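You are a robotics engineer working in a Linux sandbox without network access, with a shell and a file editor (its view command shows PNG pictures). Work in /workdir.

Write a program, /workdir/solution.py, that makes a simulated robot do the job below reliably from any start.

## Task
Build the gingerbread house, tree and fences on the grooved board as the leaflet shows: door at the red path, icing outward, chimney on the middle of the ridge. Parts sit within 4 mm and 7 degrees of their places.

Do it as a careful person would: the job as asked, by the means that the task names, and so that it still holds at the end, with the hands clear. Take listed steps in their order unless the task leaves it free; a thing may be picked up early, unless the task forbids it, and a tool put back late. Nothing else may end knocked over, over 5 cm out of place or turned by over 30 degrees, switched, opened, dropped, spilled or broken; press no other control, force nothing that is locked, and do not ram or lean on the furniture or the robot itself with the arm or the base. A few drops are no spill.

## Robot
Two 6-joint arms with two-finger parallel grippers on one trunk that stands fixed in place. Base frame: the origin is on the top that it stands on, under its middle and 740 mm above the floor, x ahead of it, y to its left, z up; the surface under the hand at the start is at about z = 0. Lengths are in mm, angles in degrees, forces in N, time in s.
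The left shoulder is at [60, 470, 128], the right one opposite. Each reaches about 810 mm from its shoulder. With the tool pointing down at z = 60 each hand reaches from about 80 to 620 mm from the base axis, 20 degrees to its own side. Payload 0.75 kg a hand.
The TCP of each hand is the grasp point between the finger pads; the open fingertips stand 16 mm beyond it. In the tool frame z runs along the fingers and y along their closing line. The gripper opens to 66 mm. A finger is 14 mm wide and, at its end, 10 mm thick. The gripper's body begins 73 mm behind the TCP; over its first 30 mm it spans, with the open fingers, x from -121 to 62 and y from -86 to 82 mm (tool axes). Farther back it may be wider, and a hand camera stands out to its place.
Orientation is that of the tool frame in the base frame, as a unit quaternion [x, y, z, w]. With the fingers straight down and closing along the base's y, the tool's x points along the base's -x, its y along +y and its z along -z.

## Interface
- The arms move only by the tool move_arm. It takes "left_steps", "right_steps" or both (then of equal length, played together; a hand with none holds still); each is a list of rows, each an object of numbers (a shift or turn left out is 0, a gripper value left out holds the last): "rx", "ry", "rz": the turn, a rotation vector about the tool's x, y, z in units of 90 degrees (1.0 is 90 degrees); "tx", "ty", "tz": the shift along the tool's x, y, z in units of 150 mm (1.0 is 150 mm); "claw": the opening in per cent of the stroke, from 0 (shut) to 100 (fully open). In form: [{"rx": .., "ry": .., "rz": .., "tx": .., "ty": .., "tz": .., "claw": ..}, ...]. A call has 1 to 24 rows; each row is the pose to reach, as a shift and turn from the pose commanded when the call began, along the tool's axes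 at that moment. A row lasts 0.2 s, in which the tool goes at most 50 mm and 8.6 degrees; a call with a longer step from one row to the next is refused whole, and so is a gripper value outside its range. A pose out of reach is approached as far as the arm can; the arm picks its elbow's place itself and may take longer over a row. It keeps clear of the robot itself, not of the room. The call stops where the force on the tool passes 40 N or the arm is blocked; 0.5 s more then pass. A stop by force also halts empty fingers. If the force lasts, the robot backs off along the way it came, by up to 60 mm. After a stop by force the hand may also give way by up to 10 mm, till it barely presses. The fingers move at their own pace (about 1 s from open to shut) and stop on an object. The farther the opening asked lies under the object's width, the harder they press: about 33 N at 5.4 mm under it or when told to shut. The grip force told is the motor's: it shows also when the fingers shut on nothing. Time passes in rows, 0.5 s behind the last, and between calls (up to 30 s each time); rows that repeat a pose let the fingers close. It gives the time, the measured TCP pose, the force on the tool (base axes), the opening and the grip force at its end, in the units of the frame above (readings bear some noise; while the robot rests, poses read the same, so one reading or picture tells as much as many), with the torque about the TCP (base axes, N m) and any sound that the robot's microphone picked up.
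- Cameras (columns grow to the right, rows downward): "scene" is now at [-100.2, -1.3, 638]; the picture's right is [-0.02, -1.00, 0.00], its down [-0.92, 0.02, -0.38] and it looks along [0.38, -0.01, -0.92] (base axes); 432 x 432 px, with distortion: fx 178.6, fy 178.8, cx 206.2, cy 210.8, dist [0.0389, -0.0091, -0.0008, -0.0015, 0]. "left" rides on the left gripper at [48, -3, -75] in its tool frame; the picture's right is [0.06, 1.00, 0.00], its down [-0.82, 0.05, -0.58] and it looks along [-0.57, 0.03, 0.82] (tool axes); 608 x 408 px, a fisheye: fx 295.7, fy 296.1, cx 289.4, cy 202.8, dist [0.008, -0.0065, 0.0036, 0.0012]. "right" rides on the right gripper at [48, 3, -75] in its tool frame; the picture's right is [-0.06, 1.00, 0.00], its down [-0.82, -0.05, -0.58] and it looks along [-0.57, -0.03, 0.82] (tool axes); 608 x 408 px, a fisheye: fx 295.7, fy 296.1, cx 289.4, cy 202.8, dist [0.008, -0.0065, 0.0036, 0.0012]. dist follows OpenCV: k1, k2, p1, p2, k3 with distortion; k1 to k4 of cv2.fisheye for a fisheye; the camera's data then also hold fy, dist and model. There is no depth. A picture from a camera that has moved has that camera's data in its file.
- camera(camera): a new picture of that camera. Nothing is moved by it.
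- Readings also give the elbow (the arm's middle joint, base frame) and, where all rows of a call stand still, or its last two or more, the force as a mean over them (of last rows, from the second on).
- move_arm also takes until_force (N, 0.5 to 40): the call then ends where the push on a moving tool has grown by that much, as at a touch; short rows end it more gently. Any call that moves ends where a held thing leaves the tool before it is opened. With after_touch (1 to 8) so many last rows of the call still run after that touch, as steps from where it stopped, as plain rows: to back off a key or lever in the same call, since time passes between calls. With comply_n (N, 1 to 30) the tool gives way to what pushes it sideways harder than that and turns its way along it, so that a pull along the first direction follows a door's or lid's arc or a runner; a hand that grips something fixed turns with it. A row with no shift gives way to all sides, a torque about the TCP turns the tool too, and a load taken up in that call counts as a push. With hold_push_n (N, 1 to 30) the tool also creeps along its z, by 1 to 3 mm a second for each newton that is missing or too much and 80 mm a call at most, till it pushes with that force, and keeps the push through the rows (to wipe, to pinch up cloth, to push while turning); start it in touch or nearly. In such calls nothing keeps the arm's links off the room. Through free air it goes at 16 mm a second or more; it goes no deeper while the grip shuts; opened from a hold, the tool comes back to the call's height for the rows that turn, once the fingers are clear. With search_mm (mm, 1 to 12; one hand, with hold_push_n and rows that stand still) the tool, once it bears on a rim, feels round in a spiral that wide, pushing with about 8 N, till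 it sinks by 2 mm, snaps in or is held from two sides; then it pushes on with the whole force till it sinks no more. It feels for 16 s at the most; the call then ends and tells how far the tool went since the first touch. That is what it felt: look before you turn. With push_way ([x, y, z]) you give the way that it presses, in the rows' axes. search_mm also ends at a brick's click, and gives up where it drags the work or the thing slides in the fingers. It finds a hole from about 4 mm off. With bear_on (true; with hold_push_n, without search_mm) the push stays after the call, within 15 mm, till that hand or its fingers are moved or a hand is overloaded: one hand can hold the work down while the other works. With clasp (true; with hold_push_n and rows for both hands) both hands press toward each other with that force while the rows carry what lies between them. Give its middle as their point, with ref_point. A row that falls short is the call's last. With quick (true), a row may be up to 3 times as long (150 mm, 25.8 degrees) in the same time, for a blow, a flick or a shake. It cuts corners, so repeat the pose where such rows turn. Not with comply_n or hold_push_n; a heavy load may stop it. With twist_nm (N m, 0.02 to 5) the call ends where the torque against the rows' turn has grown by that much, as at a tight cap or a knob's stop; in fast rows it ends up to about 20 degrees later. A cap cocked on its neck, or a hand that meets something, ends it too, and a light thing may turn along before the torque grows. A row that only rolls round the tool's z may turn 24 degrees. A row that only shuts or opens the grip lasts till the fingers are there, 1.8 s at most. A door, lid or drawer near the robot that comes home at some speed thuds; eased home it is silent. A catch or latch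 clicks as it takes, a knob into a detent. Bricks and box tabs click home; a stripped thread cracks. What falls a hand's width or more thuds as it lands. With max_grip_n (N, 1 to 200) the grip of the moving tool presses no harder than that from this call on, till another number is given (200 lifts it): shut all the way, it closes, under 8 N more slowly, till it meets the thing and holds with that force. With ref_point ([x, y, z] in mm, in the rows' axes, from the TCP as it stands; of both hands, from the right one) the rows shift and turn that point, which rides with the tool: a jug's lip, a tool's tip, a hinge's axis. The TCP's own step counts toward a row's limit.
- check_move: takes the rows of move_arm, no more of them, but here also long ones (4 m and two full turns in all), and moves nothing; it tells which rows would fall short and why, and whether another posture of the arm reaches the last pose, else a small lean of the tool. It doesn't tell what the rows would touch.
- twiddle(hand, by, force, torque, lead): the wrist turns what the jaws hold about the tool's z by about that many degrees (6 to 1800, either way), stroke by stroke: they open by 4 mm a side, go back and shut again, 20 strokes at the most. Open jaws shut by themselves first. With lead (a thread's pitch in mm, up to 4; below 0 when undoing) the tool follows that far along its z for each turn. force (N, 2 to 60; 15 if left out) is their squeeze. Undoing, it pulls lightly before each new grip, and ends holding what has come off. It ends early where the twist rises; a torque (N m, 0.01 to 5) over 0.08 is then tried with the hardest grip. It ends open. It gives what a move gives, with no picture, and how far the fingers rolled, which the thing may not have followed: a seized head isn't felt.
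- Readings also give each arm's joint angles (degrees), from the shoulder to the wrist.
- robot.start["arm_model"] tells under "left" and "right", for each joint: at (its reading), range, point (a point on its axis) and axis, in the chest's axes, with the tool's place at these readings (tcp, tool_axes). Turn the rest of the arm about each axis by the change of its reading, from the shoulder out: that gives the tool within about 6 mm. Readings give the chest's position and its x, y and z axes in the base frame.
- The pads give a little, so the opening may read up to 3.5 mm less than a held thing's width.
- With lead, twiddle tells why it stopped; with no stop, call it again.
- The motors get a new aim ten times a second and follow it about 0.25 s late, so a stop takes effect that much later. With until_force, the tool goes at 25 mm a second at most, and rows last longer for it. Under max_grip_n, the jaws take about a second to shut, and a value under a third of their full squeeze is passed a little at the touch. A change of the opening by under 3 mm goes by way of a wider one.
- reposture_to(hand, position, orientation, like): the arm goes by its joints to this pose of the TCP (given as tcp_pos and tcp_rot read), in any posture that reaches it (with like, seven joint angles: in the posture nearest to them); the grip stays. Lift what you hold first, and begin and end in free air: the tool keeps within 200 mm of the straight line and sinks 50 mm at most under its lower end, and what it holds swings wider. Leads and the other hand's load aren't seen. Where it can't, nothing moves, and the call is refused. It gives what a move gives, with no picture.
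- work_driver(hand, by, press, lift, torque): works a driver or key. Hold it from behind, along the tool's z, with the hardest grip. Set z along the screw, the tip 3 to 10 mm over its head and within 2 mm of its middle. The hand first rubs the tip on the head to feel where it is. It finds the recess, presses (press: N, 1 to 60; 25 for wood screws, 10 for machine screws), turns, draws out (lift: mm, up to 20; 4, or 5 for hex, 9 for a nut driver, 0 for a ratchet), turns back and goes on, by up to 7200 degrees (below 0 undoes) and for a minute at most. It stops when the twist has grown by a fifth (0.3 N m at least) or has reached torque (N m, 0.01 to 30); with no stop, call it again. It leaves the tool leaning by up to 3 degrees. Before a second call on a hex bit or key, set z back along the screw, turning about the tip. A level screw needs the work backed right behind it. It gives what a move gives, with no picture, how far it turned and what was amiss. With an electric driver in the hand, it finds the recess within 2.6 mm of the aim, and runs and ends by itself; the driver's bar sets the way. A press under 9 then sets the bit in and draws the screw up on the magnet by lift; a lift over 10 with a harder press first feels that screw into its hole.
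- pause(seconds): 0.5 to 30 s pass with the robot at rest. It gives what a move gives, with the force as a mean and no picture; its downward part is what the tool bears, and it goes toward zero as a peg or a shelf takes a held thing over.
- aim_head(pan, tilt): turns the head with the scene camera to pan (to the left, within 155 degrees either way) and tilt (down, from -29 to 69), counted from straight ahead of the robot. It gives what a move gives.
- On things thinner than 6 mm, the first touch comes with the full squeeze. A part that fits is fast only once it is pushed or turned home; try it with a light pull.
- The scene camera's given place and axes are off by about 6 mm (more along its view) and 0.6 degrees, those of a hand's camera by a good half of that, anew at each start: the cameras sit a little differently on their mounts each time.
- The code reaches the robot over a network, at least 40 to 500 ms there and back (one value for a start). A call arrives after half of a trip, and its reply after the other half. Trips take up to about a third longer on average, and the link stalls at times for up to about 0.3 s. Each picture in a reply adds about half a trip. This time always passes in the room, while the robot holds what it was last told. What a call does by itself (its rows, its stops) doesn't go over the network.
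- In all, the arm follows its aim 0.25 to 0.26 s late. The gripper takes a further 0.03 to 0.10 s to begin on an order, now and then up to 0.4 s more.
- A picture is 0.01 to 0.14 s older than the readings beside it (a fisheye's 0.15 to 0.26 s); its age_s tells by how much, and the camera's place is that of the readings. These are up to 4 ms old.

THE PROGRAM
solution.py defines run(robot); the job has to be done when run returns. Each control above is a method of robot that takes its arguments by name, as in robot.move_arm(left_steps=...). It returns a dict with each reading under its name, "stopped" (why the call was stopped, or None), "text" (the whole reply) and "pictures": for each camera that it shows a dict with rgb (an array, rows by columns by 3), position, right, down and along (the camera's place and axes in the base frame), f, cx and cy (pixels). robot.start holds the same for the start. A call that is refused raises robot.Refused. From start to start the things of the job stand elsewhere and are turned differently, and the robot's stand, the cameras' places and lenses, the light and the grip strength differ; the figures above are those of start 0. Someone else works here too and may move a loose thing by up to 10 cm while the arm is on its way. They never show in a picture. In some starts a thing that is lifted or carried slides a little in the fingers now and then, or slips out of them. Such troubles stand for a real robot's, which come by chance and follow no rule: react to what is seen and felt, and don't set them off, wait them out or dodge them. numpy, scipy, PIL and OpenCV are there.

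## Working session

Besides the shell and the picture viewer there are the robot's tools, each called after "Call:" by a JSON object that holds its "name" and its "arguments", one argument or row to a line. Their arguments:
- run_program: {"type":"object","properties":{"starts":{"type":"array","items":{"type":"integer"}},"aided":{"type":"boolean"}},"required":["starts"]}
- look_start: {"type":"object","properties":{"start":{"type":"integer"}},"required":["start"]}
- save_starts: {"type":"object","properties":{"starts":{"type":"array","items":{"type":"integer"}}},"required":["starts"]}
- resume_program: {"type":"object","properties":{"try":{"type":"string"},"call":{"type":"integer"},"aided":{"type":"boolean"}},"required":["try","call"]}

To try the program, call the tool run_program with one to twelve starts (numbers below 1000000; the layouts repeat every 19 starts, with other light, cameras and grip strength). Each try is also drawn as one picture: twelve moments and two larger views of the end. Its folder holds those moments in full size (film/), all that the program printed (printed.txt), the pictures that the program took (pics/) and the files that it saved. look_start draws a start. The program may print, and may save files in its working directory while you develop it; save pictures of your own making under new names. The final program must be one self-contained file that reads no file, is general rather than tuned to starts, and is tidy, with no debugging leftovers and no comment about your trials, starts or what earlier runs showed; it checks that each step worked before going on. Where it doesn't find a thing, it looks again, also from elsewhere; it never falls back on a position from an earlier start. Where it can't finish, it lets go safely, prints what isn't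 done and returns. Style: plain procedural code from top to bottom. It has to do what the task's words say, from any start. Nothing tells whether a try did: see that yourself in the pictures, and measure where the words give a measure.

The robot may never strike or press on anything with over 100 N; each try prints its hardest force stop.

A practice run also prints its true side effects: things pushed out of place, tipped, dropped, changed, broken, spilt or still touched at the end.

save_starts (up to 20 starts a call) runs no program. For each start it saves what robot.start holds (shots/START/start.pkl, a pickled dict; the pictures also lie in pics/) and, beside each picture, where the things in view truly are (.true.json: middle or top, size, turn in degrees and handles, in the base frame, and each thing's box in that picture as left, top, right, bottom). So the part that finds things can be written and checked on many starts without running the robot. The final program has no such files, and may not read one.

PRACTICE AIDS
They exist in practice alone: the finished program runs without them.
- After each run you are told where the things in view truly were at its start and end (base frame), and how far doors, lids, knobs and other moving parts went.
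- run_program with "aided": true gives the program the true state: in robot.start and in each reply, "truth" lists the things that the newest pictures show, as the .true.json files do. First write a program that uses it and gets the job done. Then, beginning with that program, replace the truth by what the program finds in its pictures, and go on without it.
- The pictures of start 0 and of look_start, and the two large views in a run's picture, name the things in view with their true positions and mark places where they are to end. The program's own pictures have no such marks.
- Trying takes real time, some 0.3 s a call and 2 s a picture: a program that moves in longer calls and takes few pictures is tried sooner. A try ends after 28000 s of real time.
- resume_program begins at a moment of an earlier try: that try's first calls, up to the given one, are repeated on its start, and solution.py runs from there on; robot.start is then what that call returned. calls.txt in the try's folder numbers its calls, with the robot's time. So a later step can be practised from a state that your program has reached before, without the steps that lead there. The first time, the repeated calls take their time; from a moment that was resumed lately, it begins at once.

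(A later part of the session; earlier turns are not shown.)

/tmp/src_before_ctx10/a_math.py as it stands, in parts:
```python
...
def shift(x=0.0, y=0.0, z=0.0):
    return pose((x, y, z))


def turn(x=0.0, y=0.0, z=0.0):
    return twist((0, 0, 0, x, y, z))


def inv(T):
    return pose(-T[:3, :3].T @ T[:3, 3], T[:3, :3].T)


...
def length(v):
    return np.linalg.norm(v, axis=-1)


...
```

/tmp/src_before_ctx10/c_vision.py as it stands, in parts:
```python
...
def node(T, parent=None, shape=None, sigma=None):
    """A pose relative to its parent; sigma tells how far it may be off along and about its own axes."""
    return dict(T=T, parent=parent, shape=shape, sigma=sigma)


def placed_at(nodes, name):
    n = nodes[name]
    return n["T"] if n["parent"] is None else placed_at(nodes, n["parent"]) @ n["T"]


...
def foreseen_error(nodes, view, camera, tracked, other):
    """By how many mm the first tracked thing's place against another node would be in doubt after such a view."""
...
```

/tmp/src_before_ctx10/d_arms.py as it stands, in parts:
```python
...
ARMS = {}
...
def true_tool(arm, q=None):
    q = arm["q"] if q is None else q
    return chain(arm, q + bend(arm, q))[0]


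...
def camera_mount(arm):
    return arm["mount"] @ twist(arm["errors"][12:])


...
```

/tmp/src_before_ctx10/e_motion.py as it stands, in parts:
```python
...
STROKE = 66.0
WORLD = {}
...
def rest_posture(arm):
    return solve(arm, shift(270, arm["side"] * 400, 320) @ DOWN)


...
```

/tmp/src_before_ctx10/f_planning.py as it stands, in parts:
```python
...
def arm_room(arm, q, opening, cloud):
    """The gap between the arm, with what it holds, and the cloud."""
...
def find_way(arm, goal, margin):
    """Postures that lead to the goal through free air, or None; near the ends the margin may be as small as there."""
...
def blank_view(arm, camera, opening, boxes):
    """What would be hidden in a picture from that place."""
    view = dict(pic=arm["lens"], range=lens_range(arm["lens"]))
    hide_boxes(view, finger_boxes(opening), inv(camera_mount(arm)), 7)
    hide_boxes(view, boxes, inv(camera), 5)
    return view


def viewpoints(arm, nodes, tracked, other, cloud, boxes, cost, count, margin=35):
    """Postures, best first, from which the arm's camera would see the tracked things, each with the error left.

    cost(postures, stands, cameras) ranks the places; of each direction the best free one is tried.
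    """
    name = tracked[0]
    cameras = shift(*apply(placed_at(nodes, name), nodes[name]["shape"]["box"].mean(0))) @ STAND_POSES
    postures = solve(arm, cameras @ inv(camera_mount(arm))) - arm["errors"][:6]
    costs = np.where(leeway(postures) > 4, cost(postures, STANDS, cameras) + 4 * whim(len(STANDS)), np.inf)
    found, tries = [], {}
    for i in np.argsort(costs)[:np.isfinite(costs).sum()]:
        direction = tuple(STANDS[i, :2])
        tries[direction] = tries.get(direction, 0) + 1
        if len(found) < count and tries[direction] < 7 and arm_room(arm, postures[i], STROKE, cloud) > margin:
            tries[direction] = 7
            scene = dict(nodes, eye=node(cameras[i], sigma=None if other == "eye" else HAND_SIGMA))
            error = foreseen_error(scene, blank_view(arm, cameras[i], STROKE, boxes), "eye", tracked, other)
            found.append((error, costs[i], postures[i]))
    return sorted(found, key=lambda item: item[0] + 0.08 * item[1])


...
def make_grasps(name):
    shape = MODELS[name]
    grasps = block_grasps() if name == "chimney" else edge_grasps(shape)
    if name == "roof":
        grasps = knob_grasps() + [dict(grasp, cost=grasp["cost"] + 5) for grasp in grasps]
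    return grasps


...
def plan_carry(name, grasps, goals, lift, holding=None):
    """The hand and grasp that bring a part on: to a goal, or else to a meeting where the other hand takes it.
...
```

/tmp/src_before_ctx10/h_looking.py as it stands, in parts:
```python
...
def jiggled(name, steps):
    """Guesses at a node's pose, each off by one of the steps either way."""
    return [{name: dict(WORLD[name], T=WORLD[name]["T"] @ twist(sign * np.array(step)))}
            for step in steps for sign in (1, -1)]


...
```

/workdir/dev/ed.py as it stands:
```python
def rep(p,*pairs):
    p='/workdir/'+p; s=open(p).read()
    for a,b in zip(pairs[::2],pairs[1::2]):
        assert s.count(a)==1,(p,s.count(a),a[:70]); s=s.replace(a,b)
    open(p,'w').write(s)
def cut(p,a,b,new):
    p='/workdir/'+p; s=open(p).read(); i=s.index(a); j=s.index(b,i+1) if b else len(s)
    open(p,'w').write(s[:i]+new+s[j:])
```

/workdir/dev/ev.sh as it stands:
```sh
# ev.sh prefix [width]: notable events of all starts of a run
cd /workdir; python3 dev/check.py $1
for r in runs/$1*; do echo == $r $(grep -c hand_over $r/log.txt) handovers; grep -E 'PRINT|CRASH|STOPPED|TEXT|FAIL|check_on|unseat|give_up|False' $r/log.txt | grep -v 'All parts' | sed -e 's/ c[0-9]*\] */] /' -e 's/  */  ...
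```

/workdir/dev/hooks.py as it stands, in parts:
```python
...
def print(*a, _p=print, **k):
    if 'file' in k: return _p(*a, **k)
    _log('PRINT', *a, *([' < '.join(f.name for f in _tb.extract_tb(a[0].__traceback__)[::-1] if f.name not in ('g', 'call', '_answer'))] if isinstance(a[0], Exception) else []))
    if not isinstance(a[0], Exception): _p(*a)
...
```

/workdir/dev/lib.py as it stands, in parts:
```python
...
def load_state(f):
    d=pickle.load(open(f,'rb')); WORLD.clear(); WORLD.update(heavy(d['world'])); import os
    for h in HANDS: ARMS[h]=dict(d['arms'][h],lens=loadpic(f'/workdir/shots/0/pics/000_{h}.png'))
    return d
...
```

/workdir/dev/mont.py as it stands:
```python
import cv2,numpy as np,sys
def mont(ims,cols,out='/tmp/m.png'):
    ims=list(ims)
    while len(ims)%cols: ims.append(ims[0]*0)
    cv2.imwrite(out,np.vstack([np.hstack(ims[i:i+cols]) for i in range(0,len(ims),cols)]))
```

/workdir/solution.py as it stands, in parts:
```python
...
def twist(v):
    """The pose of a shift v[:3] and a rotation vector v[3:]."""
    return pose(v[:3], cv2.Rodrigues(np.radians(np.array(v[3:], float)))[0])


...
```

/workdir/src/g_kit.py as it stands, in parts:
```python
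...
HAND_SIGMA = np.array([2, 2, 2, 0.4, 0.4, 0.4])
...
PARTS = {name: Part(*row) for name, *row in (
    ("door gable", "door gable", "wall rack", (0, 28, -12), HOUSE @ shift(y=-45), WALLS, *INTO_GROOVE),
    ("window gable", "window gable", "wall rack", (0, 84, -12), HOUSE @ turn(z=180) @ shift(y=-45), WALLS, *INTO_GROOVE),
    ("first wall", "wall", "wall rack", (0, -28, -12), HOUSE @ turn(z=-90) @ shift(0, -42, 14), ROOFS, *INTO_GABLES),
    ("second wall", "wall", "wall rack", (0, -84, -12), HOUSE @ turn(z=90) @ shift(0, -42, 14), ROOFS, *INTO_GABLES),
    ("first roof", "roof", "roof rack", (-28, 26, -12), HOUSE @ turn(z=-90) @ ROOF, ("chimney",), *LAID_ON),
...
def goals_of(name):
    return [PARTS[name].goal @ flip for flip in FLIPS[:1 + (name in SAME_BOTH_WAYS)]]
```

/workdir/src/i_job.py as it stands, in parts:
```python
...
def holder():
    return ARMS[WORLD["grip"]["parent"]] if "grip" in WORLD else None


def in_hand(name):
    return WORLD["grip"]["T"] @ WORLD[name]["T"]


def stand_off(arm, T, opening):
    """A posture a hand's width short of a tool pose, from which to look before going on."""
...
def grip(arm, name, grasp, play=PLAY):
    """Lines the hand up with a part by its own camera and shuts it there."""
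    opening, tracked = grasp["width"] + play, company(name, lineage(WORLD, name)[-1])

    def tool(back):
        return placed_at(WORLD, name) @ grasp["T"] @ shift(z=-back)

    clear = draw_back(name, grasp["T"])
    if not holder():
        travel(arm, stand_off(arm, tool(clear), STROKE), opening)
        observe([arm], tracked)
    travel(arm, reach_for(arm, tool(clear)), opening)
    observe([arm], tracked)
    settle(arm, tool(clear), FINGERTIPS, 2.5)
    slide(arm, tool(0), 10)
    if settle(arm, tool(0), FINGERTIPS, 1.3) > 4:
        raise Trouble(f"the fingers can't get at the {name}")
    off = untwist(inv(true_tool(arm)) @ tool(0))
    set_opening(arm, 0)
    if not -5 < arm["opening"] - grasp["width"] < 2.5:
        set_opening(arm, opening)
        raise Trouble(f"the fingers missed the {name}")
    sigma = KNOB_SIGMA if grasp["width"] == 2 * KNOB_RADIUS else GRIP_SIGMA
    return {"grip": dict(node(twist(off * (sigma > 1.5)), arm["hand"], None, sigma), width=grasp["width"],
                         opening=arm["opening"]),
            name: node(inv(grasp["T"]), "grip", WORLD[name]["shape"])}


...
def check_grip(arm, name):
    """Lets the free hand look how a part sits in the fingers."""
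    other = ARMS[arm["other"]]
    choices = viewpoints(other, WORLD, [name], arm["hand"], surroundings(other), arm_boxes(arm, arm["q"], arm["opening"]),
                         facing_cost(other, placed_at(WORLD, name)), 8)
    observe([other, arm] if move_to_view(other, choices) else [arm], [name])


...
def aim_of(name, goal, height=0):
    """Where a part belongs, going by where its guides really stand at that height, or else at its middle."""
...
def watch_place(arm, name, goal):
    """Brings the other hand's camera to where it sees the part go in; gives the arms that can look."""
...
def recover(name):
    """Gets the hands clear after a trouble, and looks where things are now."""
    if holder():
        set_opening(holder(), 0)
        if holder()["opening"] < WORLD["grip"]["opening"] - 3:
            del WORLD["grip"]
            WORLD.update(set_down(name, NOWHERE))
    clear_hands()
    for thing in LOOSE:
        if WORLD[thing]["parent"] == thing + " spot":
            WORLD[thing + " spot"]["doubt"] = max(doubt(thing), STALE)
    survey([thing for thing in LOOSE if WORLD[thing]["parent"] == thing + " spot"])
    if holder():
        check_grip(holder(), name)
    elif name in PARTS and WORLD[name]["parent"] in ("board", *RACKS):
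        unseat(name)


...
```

```bash
cd /workdir && cat > dev/watchtest.py <<'E'
exec(open('/workdir/dev/lib.py').read())
import re
def stands(ds,offs=(8,22)):
    global STANDS,STAND_POSES
    STANDS=np.array(list(itertools.product(range(0,360,15),(22,34,46,60,78,100),ds,(-80,-40,0,40,80),offs)),float)
    STAND_POSES=np.array([turn(z=a)@turn(y=-b)@shift(x=d)@turn(y=-90)@turn(z=-90+r)@turn(x=-off) for a,b,d,r,off in STANDS])
    return STANDS,STAND_POSES
V=dict(old=stands((190,235,290,360)),far=stands((190,235,290,360,440,530)))
got=[]
def move_to_view(arm,ch):
    for e,c,q in ch[:8]:
        if find_way(arm,q,15):
            C=true_tool(arm,q)@camera_mount(arm); got.append((round(e,1),round(length(C[:3,3]-P)))); return True
    return False
def go_to_rest(arm): arm['q']=rest_posture(arm); WORLD[arm['hand']]=node(true_tool(arm))
for r in sorted(sum((glob.glob(f'runs/{a}*') for a in sys.argv[1:]),[])):
    L=open(r+'/log.txt').read().split('\n')
    for i,l in enumerate(L):
        m=re.match(r'\[(\d+) .*\] place (\w+) (.*)',l)
        if not m: continue
        j=next((j for j in range(i,len(L)) if 'watch_place' in L[j]),None)
        if j is None: continue
        e=re.findall(r'\(([\d.]+),',L[j-1])
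        if e and float(e[0])<3.4 and L[j].endswith('2'): continue
        name=m[3]; out=[]
        for v,(STANDS,STAND_POSES) in V.items():
            load_state(r+'/state%04d.pkl'%int(m[1])); arm=holder()
            plan=plan_carry(name,make_grasps(PARTS[name].model),[placed_at(WORLD,'board')@g for g in goals_of(name)],PARTS[name].clear,(arm['hand'],dict(T=inv(in_hand(name)),width=WORLD['grip']['width'],cost=0,least=.5)))
            goal=goals_of(name)[plan['goal']]; go_to_rest(ARMS[arm['other']]); P=aim_of(name,goal)[:3,3]
            arm['q']=stand_off(arm,shift(z=PARTS[name].clear)@aim_of(name,goal)@inv(in_hand(name)),arm['opening']); WORLD[arm['hand']]=node(true_tool(arm))
            got.clear(); t=time.time(); watch_place(arm,name,goal); out.append((v,got[:],round(time.time()-t,1)))
        print(r[5:],name,P.round(),out,flush=True)
E
timeout 550 python3 dev/watchtest.py 027 2>&1 | cut -c1-190
```

```text
027_start120 window gable [344. -99.   6.] [('old', [(np.float64(1.4), 352)], 2.1), ('far', [(np.float64(1.4), 352)], 2.2)]
027_start120 first wall [376. -50.  20.] [('old', [(np.float64(2.0), 321)], 4.0), ('far', [(np.float64(2.0), 321)], 3.8)]
027_start120 second wall [293. -61.  19.] [('old', [(np.float64(2.1), 276)], 8.5), ('far', [(np.float64(2.1), 276)], 9.1)]
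027_start120 first roof [394. -49.  71.] [('old', [(np.float64(3.2), 256)], 2.3), ('far', [(np.float64(3.2), 256)], 2.3)]
027_start120 upper tree [206. -86.  19.] [('old', [], 5.3), ('far', [], 5.5)]
027_start120 first fence [382.  53.   6.] [('old', [(np.float64(3.0), 318)], 7.1), ('far', [(np.float64(3.0), 318)], 7.0)]
027_start120 second fence [264.  36.   6.] [('old', [(np.float64(2.6), 265)], 4.1), ('far', [(np.float64(2.6), 265)], 4.1)]
027_start121 first wall [ 253. -134.   19.] [('old', [(np.float64(2.1), 267)], 1.9), ('far', [(np.float64(2.1), 267)], 1.9)]
027_start121 second wall [252. -48.  19.] [('old', [(np.float64(1.8), 266)], 8.0), ('far', [(np.float64(1.8), 266)], 8.0)]
027_start121 first roof [ 256. -152.   71.] [('old', [(np.float64(1.6), 276)], 3.5), ('far', [(np.float64(1.6), 276)], 3.5)]
027_start121 second fence [353. -28.   6.] [('old', [], 5.7), ('far', [], 6.0)]
027_start134 window gable [ 338. -105.    6.] [('old', [(np.float64(2.1), 284)], 2.8), ('far', [(np.float64(2.1), 284)], 2.7)]
027_start134 first wall [369. -53.  20.] [('old', [(np.float64(2.1), 321)], 3.6), ('far', [(np.float64(2.1), 321)], 3.6)]
027_start134 second wall [287. -69.  19.] [('old', [(np.float64(1.9), 277)], 7.9), ('far', [(np.float64(1.9), 277)], 8.7)]
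027_start134 first roof [388. -52.  71.] [('old', [(np.float64(3.5), 319)], 2.6), ('far', [(np.float64(3.5), 319)], 2.9)]
027_start134 lower tree [198. -93.   6.] [('old', [], 7.9), ('far', [], 7.1)]
027_start134 upper tree [198. -96.  20.] [('old', [], 6.0), ('far', [], 6.2)]
027_start134 first fence [368.  51.   6.] [('old', [(np.float64(2.3), 256)], 5.8), ('far', [(np.float64(2.3), 256)], 6.2)]
027_start134 second fence [252.  27.   6.] [('old', [(np.float64(2.1), 256)], 6.0), ('far', [(np.float64(2.1), 256)], 6.0)]
027_start136 second wall [328. -78.  20.] [('old', [(np.float64(1.9), 266)], 3.9), ('far', [(np.float64(1.9), 266)], 2.9)]
027_start136 second roof [ 323. -101.   71.] [('old', [(np.float64(22.6), 322)], 3.9), ('far', [(np.float64(22.6), 322)], 3.9)]
027_start136 chimney [327. -37. 135.] [('old', [(np.float64(3.7), 252)], 2.4), ('far', [(np.float64(3.7), 252)], 2.5)]
027_start136 second fence [225. -83.   6.] [('old', [], 6.8), ('far', [], 7.3)]
027_start138 second wall [320. -52.  20.] [('old', [(np.float64(1.9), 265)], 7.4), ('far', [(np.float64(1.9), 265)], 7.9)]
027_start138 second roof [318. -77.  71.] [('old', [(np.float64(4.6), 333)], 7.1), ('far', [(np.float64(4.6), 333)], 6.2)]
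027_start138 upper tree [ 322. -145.   19.] [('old', [(np.float64(5.1), 274)], 3.1), ('far', [(np.float64(5.1), 274)], 3.3)]
027_start145 second wall [283. -59.  19.] [('old', [(np.float64(22.3), 331)], 5.8), ('far', [(np.float64(22.3), 331)], 6.6)]
027_start145 second roof [291. -80.  71.] [('old', [], 5.7), ('far', [], 5.4)]
027_start145 second fence [ 194. -107.    6.] [('old', [], 6.1), ('far', [], 5.9)]
027_start149 first wall [275.  29.  19.] [('old', [(np.float64(3.7), 265)], 4.7), ('far', [(np.float64(3.7), 265)], 4.8)]
027_start149 second wall [314. -42.  19.] [('old', [(np.float64(5.2), 276)], 6.0), ('far', [(np.float64(5.2), 276)], 6.5)]
027_start149 second fence [ 229. -106.    6.] [('old', [(np.float64(5.2), 255)], 8.0), ('far', [(np.float64(5.2), 255)], 7.9)]
027_start151 second wall [252. -38.  20.] [('old', [], 8.8), ('far', [], 8.2)]
027_start151 first roof [355. -24.  72.] [('old', [(np.float64(3.5), 320)], 3.2), ('far', [(np.float64(3.5), 320)], 3.2)]
027_start151 upper tree [164. -66.  19.] [('old', [], 6.5), ('far', [], 6.7)]
027_start151 first fence [336.  77.   6.] [('old', [(np.float64(21.5), 400)], 5.5), ('far', [(np.float64(21.5), 400)], 5.4)]
027_start151 second fence [220.  52.   6.] [('old', [(np.float64(1.9), 257)], 9.1), ('far', [(np.float64(1.9), 257)], 8.9)]
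```

```bash
cd /workdir && python3 - <<'E'
exec(open('dev/ed.py').read())
rep('src/f_planning.py',
'''    found, tries = [], {}
    for i in np.argsort(costs)[:np.isfinite(costs).sum()]:
        direction = tuple(STANDS[i, :2])
        tries[direction] = tries.get(direction, 0) + 1
        if len(found) < count and tries[direction] < 7 and arm_room(arm, postures[i], STROKE, cloud) > margin:
            tries[direction] = 7
            scene = dict(nodes, eye=node(cameras[i], sigma=None if other == "eye" else HAND_SIGMA))
            error = foreseen_error(scene, blank_view(arm, cameras[i], STROKE, boxes), "eye", tracked, other)
            found.append((error, costs[i], postures[i]))
    return sorted(found, key=lambda item: item[0] + 0.08 * item[1])
''','''    found, tries = {}, collections.Counter()
    for i in np.argsort(costs)[:np.isfinite(costs).sum()]:
        direction, spot = tuple(STANDS[i, :2]), tuple(STANDS[i, :3])
        tries[spot] += 1
        wanted = len(found) < count and direction not in found and tries[spot] < 5
        if wanted and arm_room(arm, postures[i], STROKE, cloud) > margin:
            scene = dict(nodes, eye=node(cameras[i], sigma=None if other == "eye" else HAND_SIGMA))
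            error = foreseen_error(scene, blank_view(arm, cameras[i], STROKE, boxes), "eye", tracked, other)
            found[direction] = (error, costs[i], postures[i])
    return sorted(found.values(), key=lambda item: item[0] + 0.08 * item[1])
''')
E
sed -i 's/got.append((round(e,1)/got.append((float(round(e,1))/; s/e=re.findall(r.\\((\[\\d.\]+),.,L\[j-1\])/e=re.findall(r"\\(([\\d.]+),",next(L[k] for k in range(j,0,-1) if "viewpoints" in L[k]))/' dev/watchtest.py; grep -n 'e=re' dev/watchtest.py; timeout 570 python3 dev/watchtest.py 027 2>&1 | cut -c1-190
```

```text
23:        e=re.findall(r"\(([\d.]+),",next(L[k] for k in range(j,0,-1) if "viewpoints" in L[k]))
027_start120 upper tree [206. -86.  19.] [('old', [(3.0, 398)], 11.3), ('far', [(3.0, 398)], 8.6)]
027_start121 second fence [353. -28.   6.] [('old', [(2.5, 320)], 7.2), ('far', [(2.5, 320)], 9.3)]
027_start134 first roof [388. -52.  71.] [('old', [(3.5, 319)], 5.7), ('far', [(3.5, 319)], 5.1)]
027_start134 lower tree [198. -93.   6.] [('old', [(2.0, 316)], 5.0), ('far', [(2.0, 316)], 5.0)]
027_start134 upper tree [198. -96.  20.] [('old', [(2.8, 411)], 10.2), ('far', [(2.8, 411)], 9.2)]
027_start136 second roof [ 323. -101.   71.] [('old', [(1.8, 327)], 6.5), ('far', [(1.8, 327)], 7.2)]
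027_start136 chimney [327. -37. 135.] [('old', [(3.2, 251)], 5.7), ('far', [(3.2, 251)], 6.2)]
027_start136 second fence [225. -83.   6.] [('old', [(2.6, 310)], 8.1), ('far', [(2.6, 310)], 8.2)]
027_start138 second roof [318. -77.  71.] [('old', [(1.9, 324)], 10.0), ('far', [(1.9, 324)], 9.2)]
027_start138 upper tree [ 322. -145.   19.] [('old', [(2.4, 328)], 4.1), ('far', [(2.4, 328)], 3.7)]
027_start145 second wall [283. -59.  19.] [('old', [(2.0, 319)], 3.2), ('far', [(2.0, 319)], 3.7)]
027_start145 second roof [291. -80.  71.] [('old', [(2.1, 329)], 7.7), ('far', [(2.1, 329)], 8.3)]
027_start145 second fence [ 194. -107.    6.] [('old', [(3.4, 388)], 9.7), ('far', [(3.4, 388)], 9.4)]
027_start149 first wall [275.  29.  19.] [('old', [(2.0, 318)], 3.8), ('far', [(2.0, 318)], 4.0)]
027_start149 second wall [314. -42.  19.] [('old', [(2.0, 319)], 3.7), ('far', [(2.0, 319)], 3.9)]
027_start149 second fence [ 229. -106.    6.] [('old', [(3.3, 325)], 9.6), ('far', [(3.3, 325)], 9.8)]
027_start151 second wall [252. -38.  20.] [('old', [(1.5, 266)], 23.9), ('far', [(1.5, 266)], 24.1)]
027_start151 first roof [355. -24.  72.] [('old', [(3.2, 257)], 7.0), ('far', [(3.2, 257)], 7.1)]
027_start151 upper tree [164. -66.  19.] [('old', [(3.1, 398)], 13.1), ('far', [(3.1, 398)], 10.3)]
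027_start151 first fence [336.  77.   6.] [('old', [(3.9, 310)], 8.5), ('far', [(5.6, 394)], 6.7)]
```

```bash
cd /workdir && python3 - <<'E'
exec(open('dev/ed.py').read())
rep('src/h_looking.py',
'''    return [{name: dict(WORLD[name], T=WORLD[name]["T"] @ twist(sign * np.array(step)))}
            for step in steps for sign in (1, -1)]''',
'''    n = WORLD[name]
    return [{name: dict(n, T=n["T"] @ twist(sign * np.array(step)), sigma=n.get("first sigma", n["sigma"]))}
            for step in steps for sign in (1, -1)]''')
rep('src/i_job.py',
'''    return {"grip": dict(node(twist(off * (sigma > 1.5)), arm["hand"], None, sigma), width=grasp["width"],
                         opening=arm["opening"]),
            name: node(inv(grasp["T"]), "grip", WORLD[name]["shape"])}''',
'''    hold = node(twist(off * (sigma > 1.5)), arm["hand"], None, sigma)
    return {"grip": dict(hold, width=grasp["width"], opening=arm["opening"], first_sigma=sigma),
            name: node(inv(grasp["T"]), "grip", WORLD[name]["shape"])}''',
'''    if holder():
        check_grip(holder(), name)
''','''    if holder():
        WORLD["grip"]["sigma"] = WORLD["grip"]["first_sigma"]
        check_grip(holder(), name)
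''')
rep('src/h_looking.py','"first sigma"','"first_sigma"')
E
sh dev/mk.sh dev/hooks.py; python3 -c "import ast;ast.parse(open('/workdir/solution.py').read())"
```

```text
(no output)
```

Call:
{"name": "run_program", "arguments": {
  "starts": [138,134,149,152,154,156,159,162],
  "aided": true
}}

```text
start 138: the program ran to its end; ended at 1411 s after 530 calls; force stops 0; side effects: none; picture: runs/028_start138/film.png
truly, at the start (base frame, mm): grooved white board middle [296.0, -49.0, 10.0], turned -94.0 degrees; gingerbread gable with the door middle [342.0, 227.0, 76.0], turned -82.0 degrees; gingerbread gable with the window middle [398.0, 235.0, 76.0], turned -82.0 degrees; gingerbread side wall middle [232.0, 211.0, 34.0], turned -82.0 degrees; gingerbread roof panel middle [338.0, -331.0, 53.0], turned -90.0 degrees; gingerbread fence middle [238.0, -309.0, 31.0], turned -90.0 degrees; gingerbread side wall middle [287.0, 219.0, 34.0], turned -82.0 degrees; gingerbread roof panel middle [400.0, -332.0, 53.0], turned -90.0 degrees; gingerbread fence middle [237.0, -409.0, 31.0], turned -90.0 degrees; lower half of the tree middle [288.0, -309.0, 41.0], turned -90.0 degrees; upper half of the tree middle [287.0, -409.0, 53.0], turned -90.0 degrees; gingerbread chimney middle [465.0, -349.0, 27.0], turned 74.0 degrees; wall rack middle [315.0, 223.0, 9.0], turned -82.0 degrees; green staff t-shirt middle [557.0, 93.0, 44.0]; roof rack middle [321.0, -359.0, 9.0], turned -90.0 degrees; gingerbread house leaflet middle [605.0, -325.0, 133.0], turned -90.0 degrees
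truly, at the end (base frame, mm): grooved white board middle [296.0, -49.0, 10.0], turned -94.0 degrees; gingerbread gable with the door middle [279.0, -8.0, 76.0], turned -95.0 degrees; gingerbread gable with the window middle [369.0, -15.0, 76.0], turned 86.0 degrees; gingerbread side wall middle [321.0, -53.0, 48.0], turned -4.0 degrees; gingerbread roof panel middle [329.0, 29.0, 114.0], turned 175.0 degrees; gingerbread fence middle [228.0, 57.0, 31.0], turned -94.0 degrees; gingerbread side wall middle [327.0, 30.0, 48.0], turned 176.0 degrees; gingerbread roof panel middle [320.0, -52.0, 114.0], turned -5.0 degrees; gingerbread fence middle [219.0, -63.0, 31.0], turned -94.0 degrees; lower half of the tree middle [324.0, -144.0, 41.0], turned -94.0 degrees; upper half of the tree middle [324.0, -144.0, 63.0], turned 176.0 degrees; gingerbread chimney middle [324.0, -11.0, 162.0], turned 85.0 degrees; roof rack middle [320.0, -359.0, 9.0], turned -90.0 degrees; wall rack middle [315.0, 223.0, 9.0], turned -82.0 degrees; gingerbread house leaflet middle [605.0, -325.0, 133.0], turned -90.0 degrees
All parts are in their places.

start 134: the program ran to its end; ended at 1712 s after 646 calls; force stops 0; side effects: none; picture: runs/028_start134/film.png
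truly, at the start (base frame, mm): grooved white board middle [282.0, -43.0, 10.0], turned -170.0 degrees; gingerbread gable with the door middle [334.0, 230.0, 76.0], turned -94.0 degrees; gingerbread gable with the window middle [390.0, 226.0, 76.0], turned -94.0 degrees; gingerbread side wall middle [223.0, 238.0, 34.0], turned -94.0 degrees; gingerbread roof panel middle [344.0, -300.0, 53.0], turned -84.0 degrees; gingerbread fence middle [241.0, -289.0, 31.0], turned -84.0 degrees; gingerbread side wall middle [279.0, 234.0, 34.0], turned -94.0 degrees; gingerbread roof panel middle [406.0, -293.0, 53.0], turned -84.0 degrees; gingerbread fence middle [252.0, -388.0, 31.0], turned -84.0 degrees; lower half of the tree middle [291.0, -283.0, 41.0], turned -84.0 degrees; upper half of the tree middle [302.0, -383.0, 53.0], turned -84.0 degrees; gingerbread chimney middle [405.0, -471.0, 19.0], turned 60.0 degrees; wall rack middle [307.0, 232.0, 9.0], turned -94.0 degrees; green staff t-shirt middle [557.0, 93.0, 44.0]; roof rack middle [330.0, -329.0, 9.0], turned -84.0 degrees; gingerbread house leaflet middle [591.0, -312.0, 133.0], turned -92.0 degrees
truly, at the end (base frame, mm): grooved white board middle [282.0, -43.0, 10.0], turned -170.0 degrees; gingerbread gable with the door middle [318.0, -16.0, 76.0], turned -170.0 degrees; gingerbread gable with the window middle [334.0, -105.0, 76.0], turned 10.0 degrees; gingerbread side wall middle [284.0, -68.0, 48.0], turned -80.0 degrees; gingerbread roof panel middle [366.0, -53.0, 114.0], turned 100.0 degrees; gingerbread fence middle [368.0, 49.0, 31.0], turned -170.0 degrees; gingerbread side wall middle [368.0, -53.0, 48.0], turned 100.0 degrees; gingerbread roof panel middle [286.0, -69.0, 114.0],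 turned -80.0 degrees; gingerbread fence middle [250.0, 29.0, 31.0], turned -170.0 degrees; lower half of the tree middle [197.0, -93.0, 41.0], turned -170.0 degrees; upper half of the tree middle [197.0, -92.0, 63.0], turned -80.0 degrees; gingerbread chimney middle [326.0, -61.0, 162.0], turned -170.0 degrees; roof rack middle [328.0, -330.0, 9.0], turned -84.0 degrees; wall rack middle [308.0, 232.0, 9.0], turned -94.0 degrees; gingerbread house leaflet middle [591.0, -312.0, 133.0], turned -92.0 degrees
All parts are in their places.

start 149: the program ran to its end; ended at 1259 s after 533 calls; force stops 0; side effects: none; picture: runs/028_start149/film.png
truly, at the start (base frame, mm): grooved white board middle [297.0, -57.0, 10.0], turned -64.0 degrees; gingerbread gable with the door middle [337.0, 220.0, 76.0], turned -92.0 degrees; gingerbread gable with the window middle [393.0, 218.0, 76.0], turned -92.0 degrees; gingerbread side wall middle [225.0, 225.0, 34.0], turned -92.0 degrees; gingerbread roof panel middle [337.0, -312.0, 53.0], turned -90.0 degrees; gingerbread fence middle [236.0, -290.0, 31.0], turned -90.0 degrees; gingerbread side wall middle [281.0, 222.0, 34.0], turned -92.0 degrees; gingerbread roof panel middle [399.0, -312.0, 53.0], turned -90.0 degrees; gingerbread fence middle [236.0, -390.0, 31.0], turned -90.0 degrees; lower half of the tree middle [286.0, -290.0, 41.0], turned -90.0 degrees; upper half of the tree middle [286.0, -390.0, 53.0], turned -90.0 degrees; gingerbread chimney middle [483.0, -355.0, 27.0], turned -95.0 degrees; wall rack middle [309.0, 221.0, 9.0], turned -92.0 degrees; roof rack middle [320.0, -340.0, 9.0], turned -90.0 degrees; green staff t-shirt middle [557.0, 93.0, 44.0]; gingerbread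 house leaflet middle [605.0, -325.0, 133.0], turned -90.0 degrees
truly, at the end (base frame, mm): grooved white board middle [297.0, -57.0, 10.0], turned -64.0 degrees; gingerbread gable with the door middle [262.0, -30.0, 76.0], turned -64.0 degrees; gingerbread gable with the window middle [343.0, 11.0, 76.0], turned 116.0 degrees; gingerbread side wall middle [321.0, -47.0, 48.0], turned 27.0 degrees; gingerbread roof panel middle [284.0, 27.0, 114.0], turned -153.0 degrees; gingerbread fence middle [184.0, -1.0, 31.0], turned -63.0 degrees; gingerbread side wall middle [284.0, 28.0, 48.0], turned -153.0 degrees; gingerbread roof panel middle [320.0, -46.0, 114.0], turned 27.0 degrees; gingerbread fence middle [238.0, -108.0, 31.0], turned -64.0 degrees; lower half of the tree middle [370.0, -124.0, 41.0], turned -64.0 degrees; upper half of the tree middle [370.0, -123.0, 63.0], turned 27.0 degrees; gingerbread chimney middle [302.0, -9.0, 162.0], turned -63.0 degrees; roof rack middle [317.0, -340.0, 9.0], turned -89.0 degrees; wall rack middle [308.0, 222.0, 9.0], turned -93.0 degrees; gingerbread house leaflet middle [605.0, -325.0, 133.0], turned -90.0 degrees
All parts are in their places.

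start 152: the program ran to its end; ended at 1103 s after 474 calls; force stops 0; side effects: none; picture: runs/028_start152/film.png
truly, at the start (base frame, mm): grooved white board middle [268.0, -4.0, 10.0], turned -92.0 degrees; gingerbread gable with the door middle [286.0, 284.0, 76.0], turned -82.0 degrees; gingerbread gable with the window middle [342.0, 292.0, 76.0], turned -82.0 degrees; gingerbread side wall middle [175.0, 268.0, 34.0], turned -82.0 degrees; gingerbread roof panel middle [299.0, -256.0, 53.0], turned -90.0 degrees; gingerbread fence middle [198.0, -234.0, 31.0], turned -90.0 degrees; gingerbread side wall middle [231.0, 276.0, 34.0], turned -82.0 degrees; gingerbread roof panel middle [361.0, -257.0, 53.0], turned -90.0 degrees; gingerbread fence middle [197.0, -334.0, 31.0], turned -90.0 degrees; lower half of the tree middle [248.0, -234.0, 41.0], turned -90.0 degrees; upper half of the tree middle [247.0, -334.0, 53.0], turned -90.0 degrees; gingerbread chimney middle [355.0, -421.0, 12.0], turned -152.0 degrees; wall rack middle [258.0, 280.0, 9.0], turned -82.0 degrees; green staff t-shirt middle [507.0, 143.0, 44.0]; roof rack middle [282.0, -284.0, 9.0], turned -90.0 degrees; gingerbread house leaflet middle [548.0, -319.0, 133.0], turned -91.0 degrees
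truly, at the end (base frame, mm): grooved white board middle [268.0, -4.0, 10.0], turned -92.0 degrees; gingerbread gable with the door middle [249.0, 37.0, 76.0], turned -92.0 degrees; gingerbread gable with the window middle [339.0, 34.0, 76.0], turned 88.0 degrees; gingerbread side wall middle [292.0, -6.0, 48.0], turned -2.0 degrees; gingerbread roof panel middle [296.0, 77.0, 114.0], turned 178.0 degrees; gingerbread fence middle [195.0, 98.0, 31.0], turned -92.0 degrees; gingerbread side wall middle [295.0, 78.0, 48.0], turned 178.0 degrees; gingerbread roof panel middle [293.0, -5.0, 114.0], turned -2.0 degrees; gingerbread fence middle [191.0, -21.0, 31.0], turned -91.0 degrees; lower half of the tree middle [300.0, -98.0, 41.0], turned -92.0 degrees; upper half of the tree middle [300.0, -98.0, 63.0], turned 178.0 degrees; gingerbread chimney middle [294.0, 36.0, 162.0], turned -92.0 degrees; roof rack middle [280.0, -284.0, 9.0], turned -90.0 degrees; wall rack middle [258.0, 280.0, 9.0], turned -82.0 degrees; gingerbread house leaflet middle [548.0, -319.0, 133.0], turned -91.0 degrees; green staff t-shirt middle [507.0, 143.0, 44.0]
All parts are in their places.

start 154: the program ran to its end; ended at 1223 s after 524 calls; force stops 0; side effects: none; picture: runs/028_start154/film.png
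truly, at the start (base frame, mm): grooved white board middle [305.0, -3.0, 10.0], turned 32.0 degrees; gingerbread gable with the door middle [388.0, 277.0, 76.0], turned -81.0 degrees; gingerbread gable with the window middle [443.0, 286.0, 76.0], turned -81.0 degrees; gingerbread side wall middle [277.0, 259.0, 34.0], turned -81.0 degrees; gingerbread roof panel middle [387.0, -262.0, 53.0], turned -90.0 degrees; gingerbread fence middle [286.0, -240.0, 31.0], turned -90.0 degrees; gingerbread side wall middle [333.0, 268.0, 34.0], turned -81.0 degrees; gingerbread roof panel middle [449.0, -262.0, 53.0], turned -90.0 degrees; gingerbread fence middle [286.0, -340.0, 31.0], turned -90.0 degrees; lower half of the tree middle [336.0, -240.0, 41.0], turned -90.0 degrees; upper half of the tree middle [336.0, -340.0, 53.0], turned -90.0 degrees; gingerbread chimney middle [480.0, -434.0, 27.0], turned 137.0 degrees; wall rack middle [360.0, 272.0, 9.0], turned -81.0 degrees; roof rack middle [370.0, -290.0, 9.0], turned -90.0 degrees; green staff t-shirt middle [607.0, 143.0, 44.0]; gingerbread house leaflet middle [638.0, -260.0, 133.0], turned -93.0 degrees
truly, at the end (base frame, mm): grooved white board middle [305.0, -3.0, 10.0], turned 32.0 degrees; gingerbread gable with the door middle [282.0, -41.0, 76.0], turned 32.0 degrees; gingerbread gable with the window middle [234.0, 35.0, 76.0], turned -148.0 degrees; gingerbread side wall middle [294.0, 20.0, 48.0], turned 122.0 degrees; gingerbread roof panel middle [223.0, -24.0, 114.0], turned -58.0 degrees; gingerbread fence middle [261.0, -120.0, 31.0], turned 32.0 degrees; gingerbread side wall middle [223.0, -25.0, 48.0], turned -58.0 degrees; gingerbread roof panel middle [293.0, 19.0, 114.0], turned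 122.0 degrees; gingerbread fence middle [362.0, -57.0, 31.0], turned 32.0 degrees; lower half of the tree middle [366.0, 77.0, 41.0], turned 31.0 degrees; upper half of the tree middle [366.0, 77.0, 63.0], turned 121.0 degrees; gingerbread chimney middle [258.0, -3.0, 162.0], turned -148.0 degrees; roof rack middle [370.0, -290.0, 9.0], turned -90.0 degrees; wall rack middle [360.0, 272.0, 9.0], turned -81.0 degrees; gingerbread house leaflet middle [638.0, -260.0, 133.0], turned -93.0 degrees
All parts are in their places.

start 156: the program ran to its end; ended at 1347 s after 512 calls; force stops 0; side effects: none; picture: runs/028_start156/film.png
truly, at the start (base frame, mm): grooved white board middle [242.0, 6.0, 10.0], turned -98.0 degrees; gingerbread gable with the door middle [288.0, 278.0, 76.0], turned -90.0 degrees; gingerbread gable with the window middle [344.0, 278.0, 76.0], turned -90.0 degrees; gingerbread side wall middle [176.0, 278.0, 34.0], turned -90.0 degrees; gingerbread roof panel middle [291.0, -298.0, 53.0], turned -94.0 degrees; gingerbread fence middle [192.0, -269.0, 31.0], turned -94.0 degrees; gingerbread side wall middle [232.0, 278.0, 34.0], turned -90.0 degrees; gingerbread roof panel middle [353.0, -302.0, 53.0], turned -94.0 degrees; gingerbread fence middle [185.0, -369.0, 31.0], turned -94.0 degrees; lower half of the tree middle [242.0, -273.0, 41.0], turned -94.0 degrees; upper half of the tree middle [235.0, -372.0, 53.0], turned -94.0 degrees; gingerbread chimney middle [342.0, -460.0, 19.0], turned -59.0 degrees; wall rack middle [260.0, 278.0, 9.0], turned -90.0 degrees; green staff t-shirt middle [507.0, 143.0, 44.0]; roof rack middle [272.0, -325.0, 9.0], turned -94.0 degrees; gingerbread house leaflet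 middle [539.0, -292.0, 133.0], turned -85.0 degrees
truly, at the end (base frame, mm): grooved white board middle [242.0, 6.0, 10.0], turned -98.0 degrees; gingerbread gable with the door middle [228.0, 48.0, 76.0], turned -98.0 degrees; gingerbread gable with the window middle [317.0, 36.0, 76.0], turned 82.0 degrees; gingerbread side wall middle [266.0, 0.0, 48.0], turned -8.0 degrees; gingerbread roof panel middle [278.0, 82.0, 114.0], turned 172.0 degrees; gingerbread fence middle [180.0, 115.0, 31.0], turned -98.0 degrees; gingerbread side wall middle [278.0, 83.0, 48.0], turned 172.0 degrees; gingerbread roof panel middle [267.0, 1.0, 114.0], turned -8.0 degrees; gingerbread fence middle [164.0, -3.0, 31.0], turned -98.0 degrees; lower half of the tree middle [264.0, -91.0, 41.0], turned -97.0 degrees; upper half of the tree middle [265.0, -91.0, 63.0], turned -7.0 degrees; gingerbread chimney middle [275.0, 41.0, 162.0], turned 82.0 degrees; roof rack middle [272.0, -325.0, 9.0], turned -94.0 degrees; wall rack middle [260.0, 278.0, 9.0], turned -90.0 degrees; gingerbread house leaflet middle [539.0, -292.0, 133.0], turned -85.0 degrees; green staff t-shirt middle [507.0, 143.0, 44.0]
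All parts are in their places.

start 159: the program ran to its end; ended at 1477 s after 569 calls; force stops 0; side effects: none; picture: runs/028_start159/film.png
truly, at the start (base frame, mm): grooved white board middle [277.0, -52.0, 10.0], turned 91.0 degrees; gingerbread gable with the door middle [330.0, 265.0, 76.0], turned -79.0 degrees; gingerbread gable with the window middle [385.0, 276.0, 76.0], turned -79.0 degrees; gingerbread side wall middle [220.0, 243.0, 34.0], turned -79.0 degrees; gingerbread roof panel middle [349.0, -300.0, 53.0], turned -89.0 degrees; gingerbread fence middle [248.0, -279.0, 31.0], turned -89.0 degrees; gingerbread side wall middle [275.0, 254.0, 34.0], turned -79.0 degrees; gingerbread roof panel middle [411.0, -299.0, 53.0], turned -89.0 degrees; gingerbread fence middle [249.0, -379.0, 31.0], turned -89.0 degrees; lower half of the tree middle [298.0, -278.0, 41.0], turned -89.0 degrees; upper half of the tree middle [299.0, -378.0, 53.0], turned -89.0 degrees; gingerbread chimney middle [388.0, -463.0, 27.0], turned -21.0 degrees; wall rack middle [303.0, 259.0, 9.0], turned -79.0 degrees; roof rack middle [333.0, -328.0, 9.0], turned -89.0 degrees; green staff t-shirt middle [557.0, 93.0, 44.0]; gingerbread house leaflet middle [581.0, -294.0, 133.0], turned -86.0 degrees
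truly, at the end (base frame, mm): grooved white board middle [277.0, -52.0, 10.0], turned 91.0 degrees; gingerbread gable with the door middle [298.0, -92.0, 76.0], turned 91.0 degrees; gingerbread gable with the window middle [208.0, -93.0, 76.0], turned -89.0 degrees; gingerbread side wall middle [252.0, -51.0, 48.0], turned -179.0 degrees; gingerbread roof panel middle [254.0, -134.0, 114.0], turned 1.0 degrees; gingerbread fence middle [354.0, -151.0, 31.0], turned 91.0 degrees; gingerbread side wall middle [254.0, -135.0, 48.0], turned 1.0 degrees; gingerbread roof panel middle [252.0, -52.0, 114.0], turned -179.0 degrees; gingerbread fence middle [353.0, -31.0, 31.0], turned 91.0 degrees; lower half of the tree middle [241.0, 41.0, 41.0], turned 92.0 degrees; upper half of the tree middle [241.0, 41.0, 63.0], turned 2.0 degrees; gingerbread chimney middle [254.0, -93.0, 162.0], turned -89.0 degrees; roof rack middle [331.0, -328.0, 9.0], turned -90.0 degrees; wall rack middle [301.0, 259.0, 9.0], turned -79.0 degrees; gingerbread house leaflet middle [581.0, -294.0, 133.0], turned -86.0 degrees
All parts are in their places.

start 162: the program ran to its end; ended at 1473 s after 511 calls; force stops 0; side effects: none; picture: runs/028_start162/film.png
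truly, at the start (base frame, mm): grooved white board middle [235.0, -15.0, 10.0], turned 17.0 degrees; gingerbread gable with the door middle [285.0, 293.0, 76.0], turned -71.0 degrees; gingerbread gable with the window middle [338.0, 311.0, 76.0], turned -71.0 degrees; gingerbread side wall middle [179.0, 257.0, 34.0], turned -71.0 degrees; gingerbread roof panel middle [296.0, -267.0, 53.0], turned -91.0 degrees; gingerbread fence middle [196.0, -243.0, 31.0], turned -91.0 degrees; gingerbread side wall middle [232.0, 275.0, 34.0], turned -71.0 degrees; gingerbread roof panel middle [358.0, -268.0, 53.0], turned -91.0 degrees; gingerbread fence middle [194.0, -343.0, 31.0], turned -91.0 degrees; lower half of the tree middle [246.0, -244.0, 41.0], turned -91.0 degrees; upper half of the tree middle [244.0, -344.0, 53.0], turned -91.0 degrees; gingerbread chimney middle [363.0, -438.0, 12.0], turned 24.0 degrees; green staff t-shirt middle [507.0, 143.0, 44.0]; gingerbread house leaflet middle [528.0, -270.0, 133.0], turned -94.0 degrees; wall rack middle [258.0, 284.0, 9.0], turned -71.0 degrees; roof rack middle [279.0, -295.0, 9.0], turned -91.0 degrees
truly, at the end (base frame, mm): grooved white board middle [235.0, -15.0, 10.0], turned 17.0 degrees; gingerbread gable with the door middle [203.0, -47.0, 76.0], turned 17.0 degrees; gingerbread gable with the window middle [176.0, 39.0, 76.0], turned -163.0 degrees; gingerbread side wall middle [230.0, 9.0, 48.0], turned 107.0 degrees; gingerbread roof panel middle [151.0, -15.0, 114.0], turned -73.0 degrees; gingerbread fence middle [163.0, -117.0, 31.0], turned 18.0 degrees; gingerbread side wall middle [150.0, -16.0, 48.0], turned -73.0 degrees; gingerbread roof panel middle [229.0, 9.0, 114.0], turned 107.0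 degrees; gingerbread fence middle [277.0, -81.0, 31.0], turned 18.0 degrees; lower half of the tree middle [314.0, 47.0, 41.0], turned 18.0 degrees; upper half of the tree middle [314.0, 47.0, 63.0], turned 108.0 degrees; gingerbread chimney middle [191.0, -6.0, 162.0], turned -163.0 degrees; roof rack middle [277.0, -296.0, 9.0], turned -91.0 degrees; wall rack middle [258.0, 284.0, 9.0], turned -71.0 degrees; gingerbread house leaflet middle [528.0, -270.0, 133.0], turned -94.0 degrees; green staff t-shirt middle [507.0, 143.0, 44.0]
All parts are in their places.
```

```bash
cd /workdir; sh dev/ev.sh 028 170 12
```

```text
028_start134 [645 t1712 c629] 0.7/0 0.7/0 1.0/0 0.4/0 0.8/1 1.5/1 0.5/0 0.8/0 1.7/2 1.0/0 1.2/0 troubles 0
028_start138 [529 t1411 c450] 0.6/1 1.2/0 1.1/0 0.3/0 2.7/1 1.0/1 0.4/1 0.5/0 0.5/0 1.4/0 0.9/0 troubles 0
028_start149 [532 t1259 c409] 0.8/1 1.6/1 0.6/1 1.1/1 0.5/1 1.2/1 1.1/1 1.5/1 2.4/1 1.2/1 0.9/0 troubles 0
028_start152 [473 t1103 c387] 0.8/0 0.8/0 1.3/0 1.3/0 0.9/1 1.1/1 1.0/0 0.3/1 0.3/0 1.0/0 0.8/1 troubles 0
028_start154 [523 t1223 c396] 0.7/0 0.6/0 0.8/0 0.9/0 0.9/1 0.6/1 0.3/0 1.2/1 1.2/2 0.9/0 0.7/0 troubles 0
028_start156 [511 t1346 c453] 0.7/0 0.6/1 0.7/0 0.7/0 1.0/1 0.7/1 2.9/0 0.3/1 1.3/1 1.1/0 0.6/0 troubles 0
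028_start159 [568 t1476 c403] 0.7/0 0.7/0 0.8/0 0.6/0 0.9/1 0.9/1 1.4/0 0.9/1 0.9/1 1.0/0 0.8/0 troubles 0
028_start162 [510 t1473 c471] 1.4/1 1.4/1 1.2/0 0.6/0 1.0/1 0.6/1 3.6/0 1.4/1 1.4/2 1.5/1 1.2/1 troubles 0
== runs/028_start134 7 handovers
== runs/028_start138 3 handovers
== runs/028_start149 3 handovers
== runs/028_start152 0 handovers
== runs/028_start154 2 handovers
[159 t487] sink left first wall -> False [ 2.4 -1.2 -2.4 -0.2 -0.2 -0.1] rocks 2
== runs/028_start156 2 handovers
[226 t662] sink right first roof -> False [-0. -0.9 1. -0.2 0. 0.3] rocks 0
== runs/028_start159 3 handovers
== runs/028_start162 2 handovers
[507 t1453] unseat first wall
[507 t1453] check_on first wall
```

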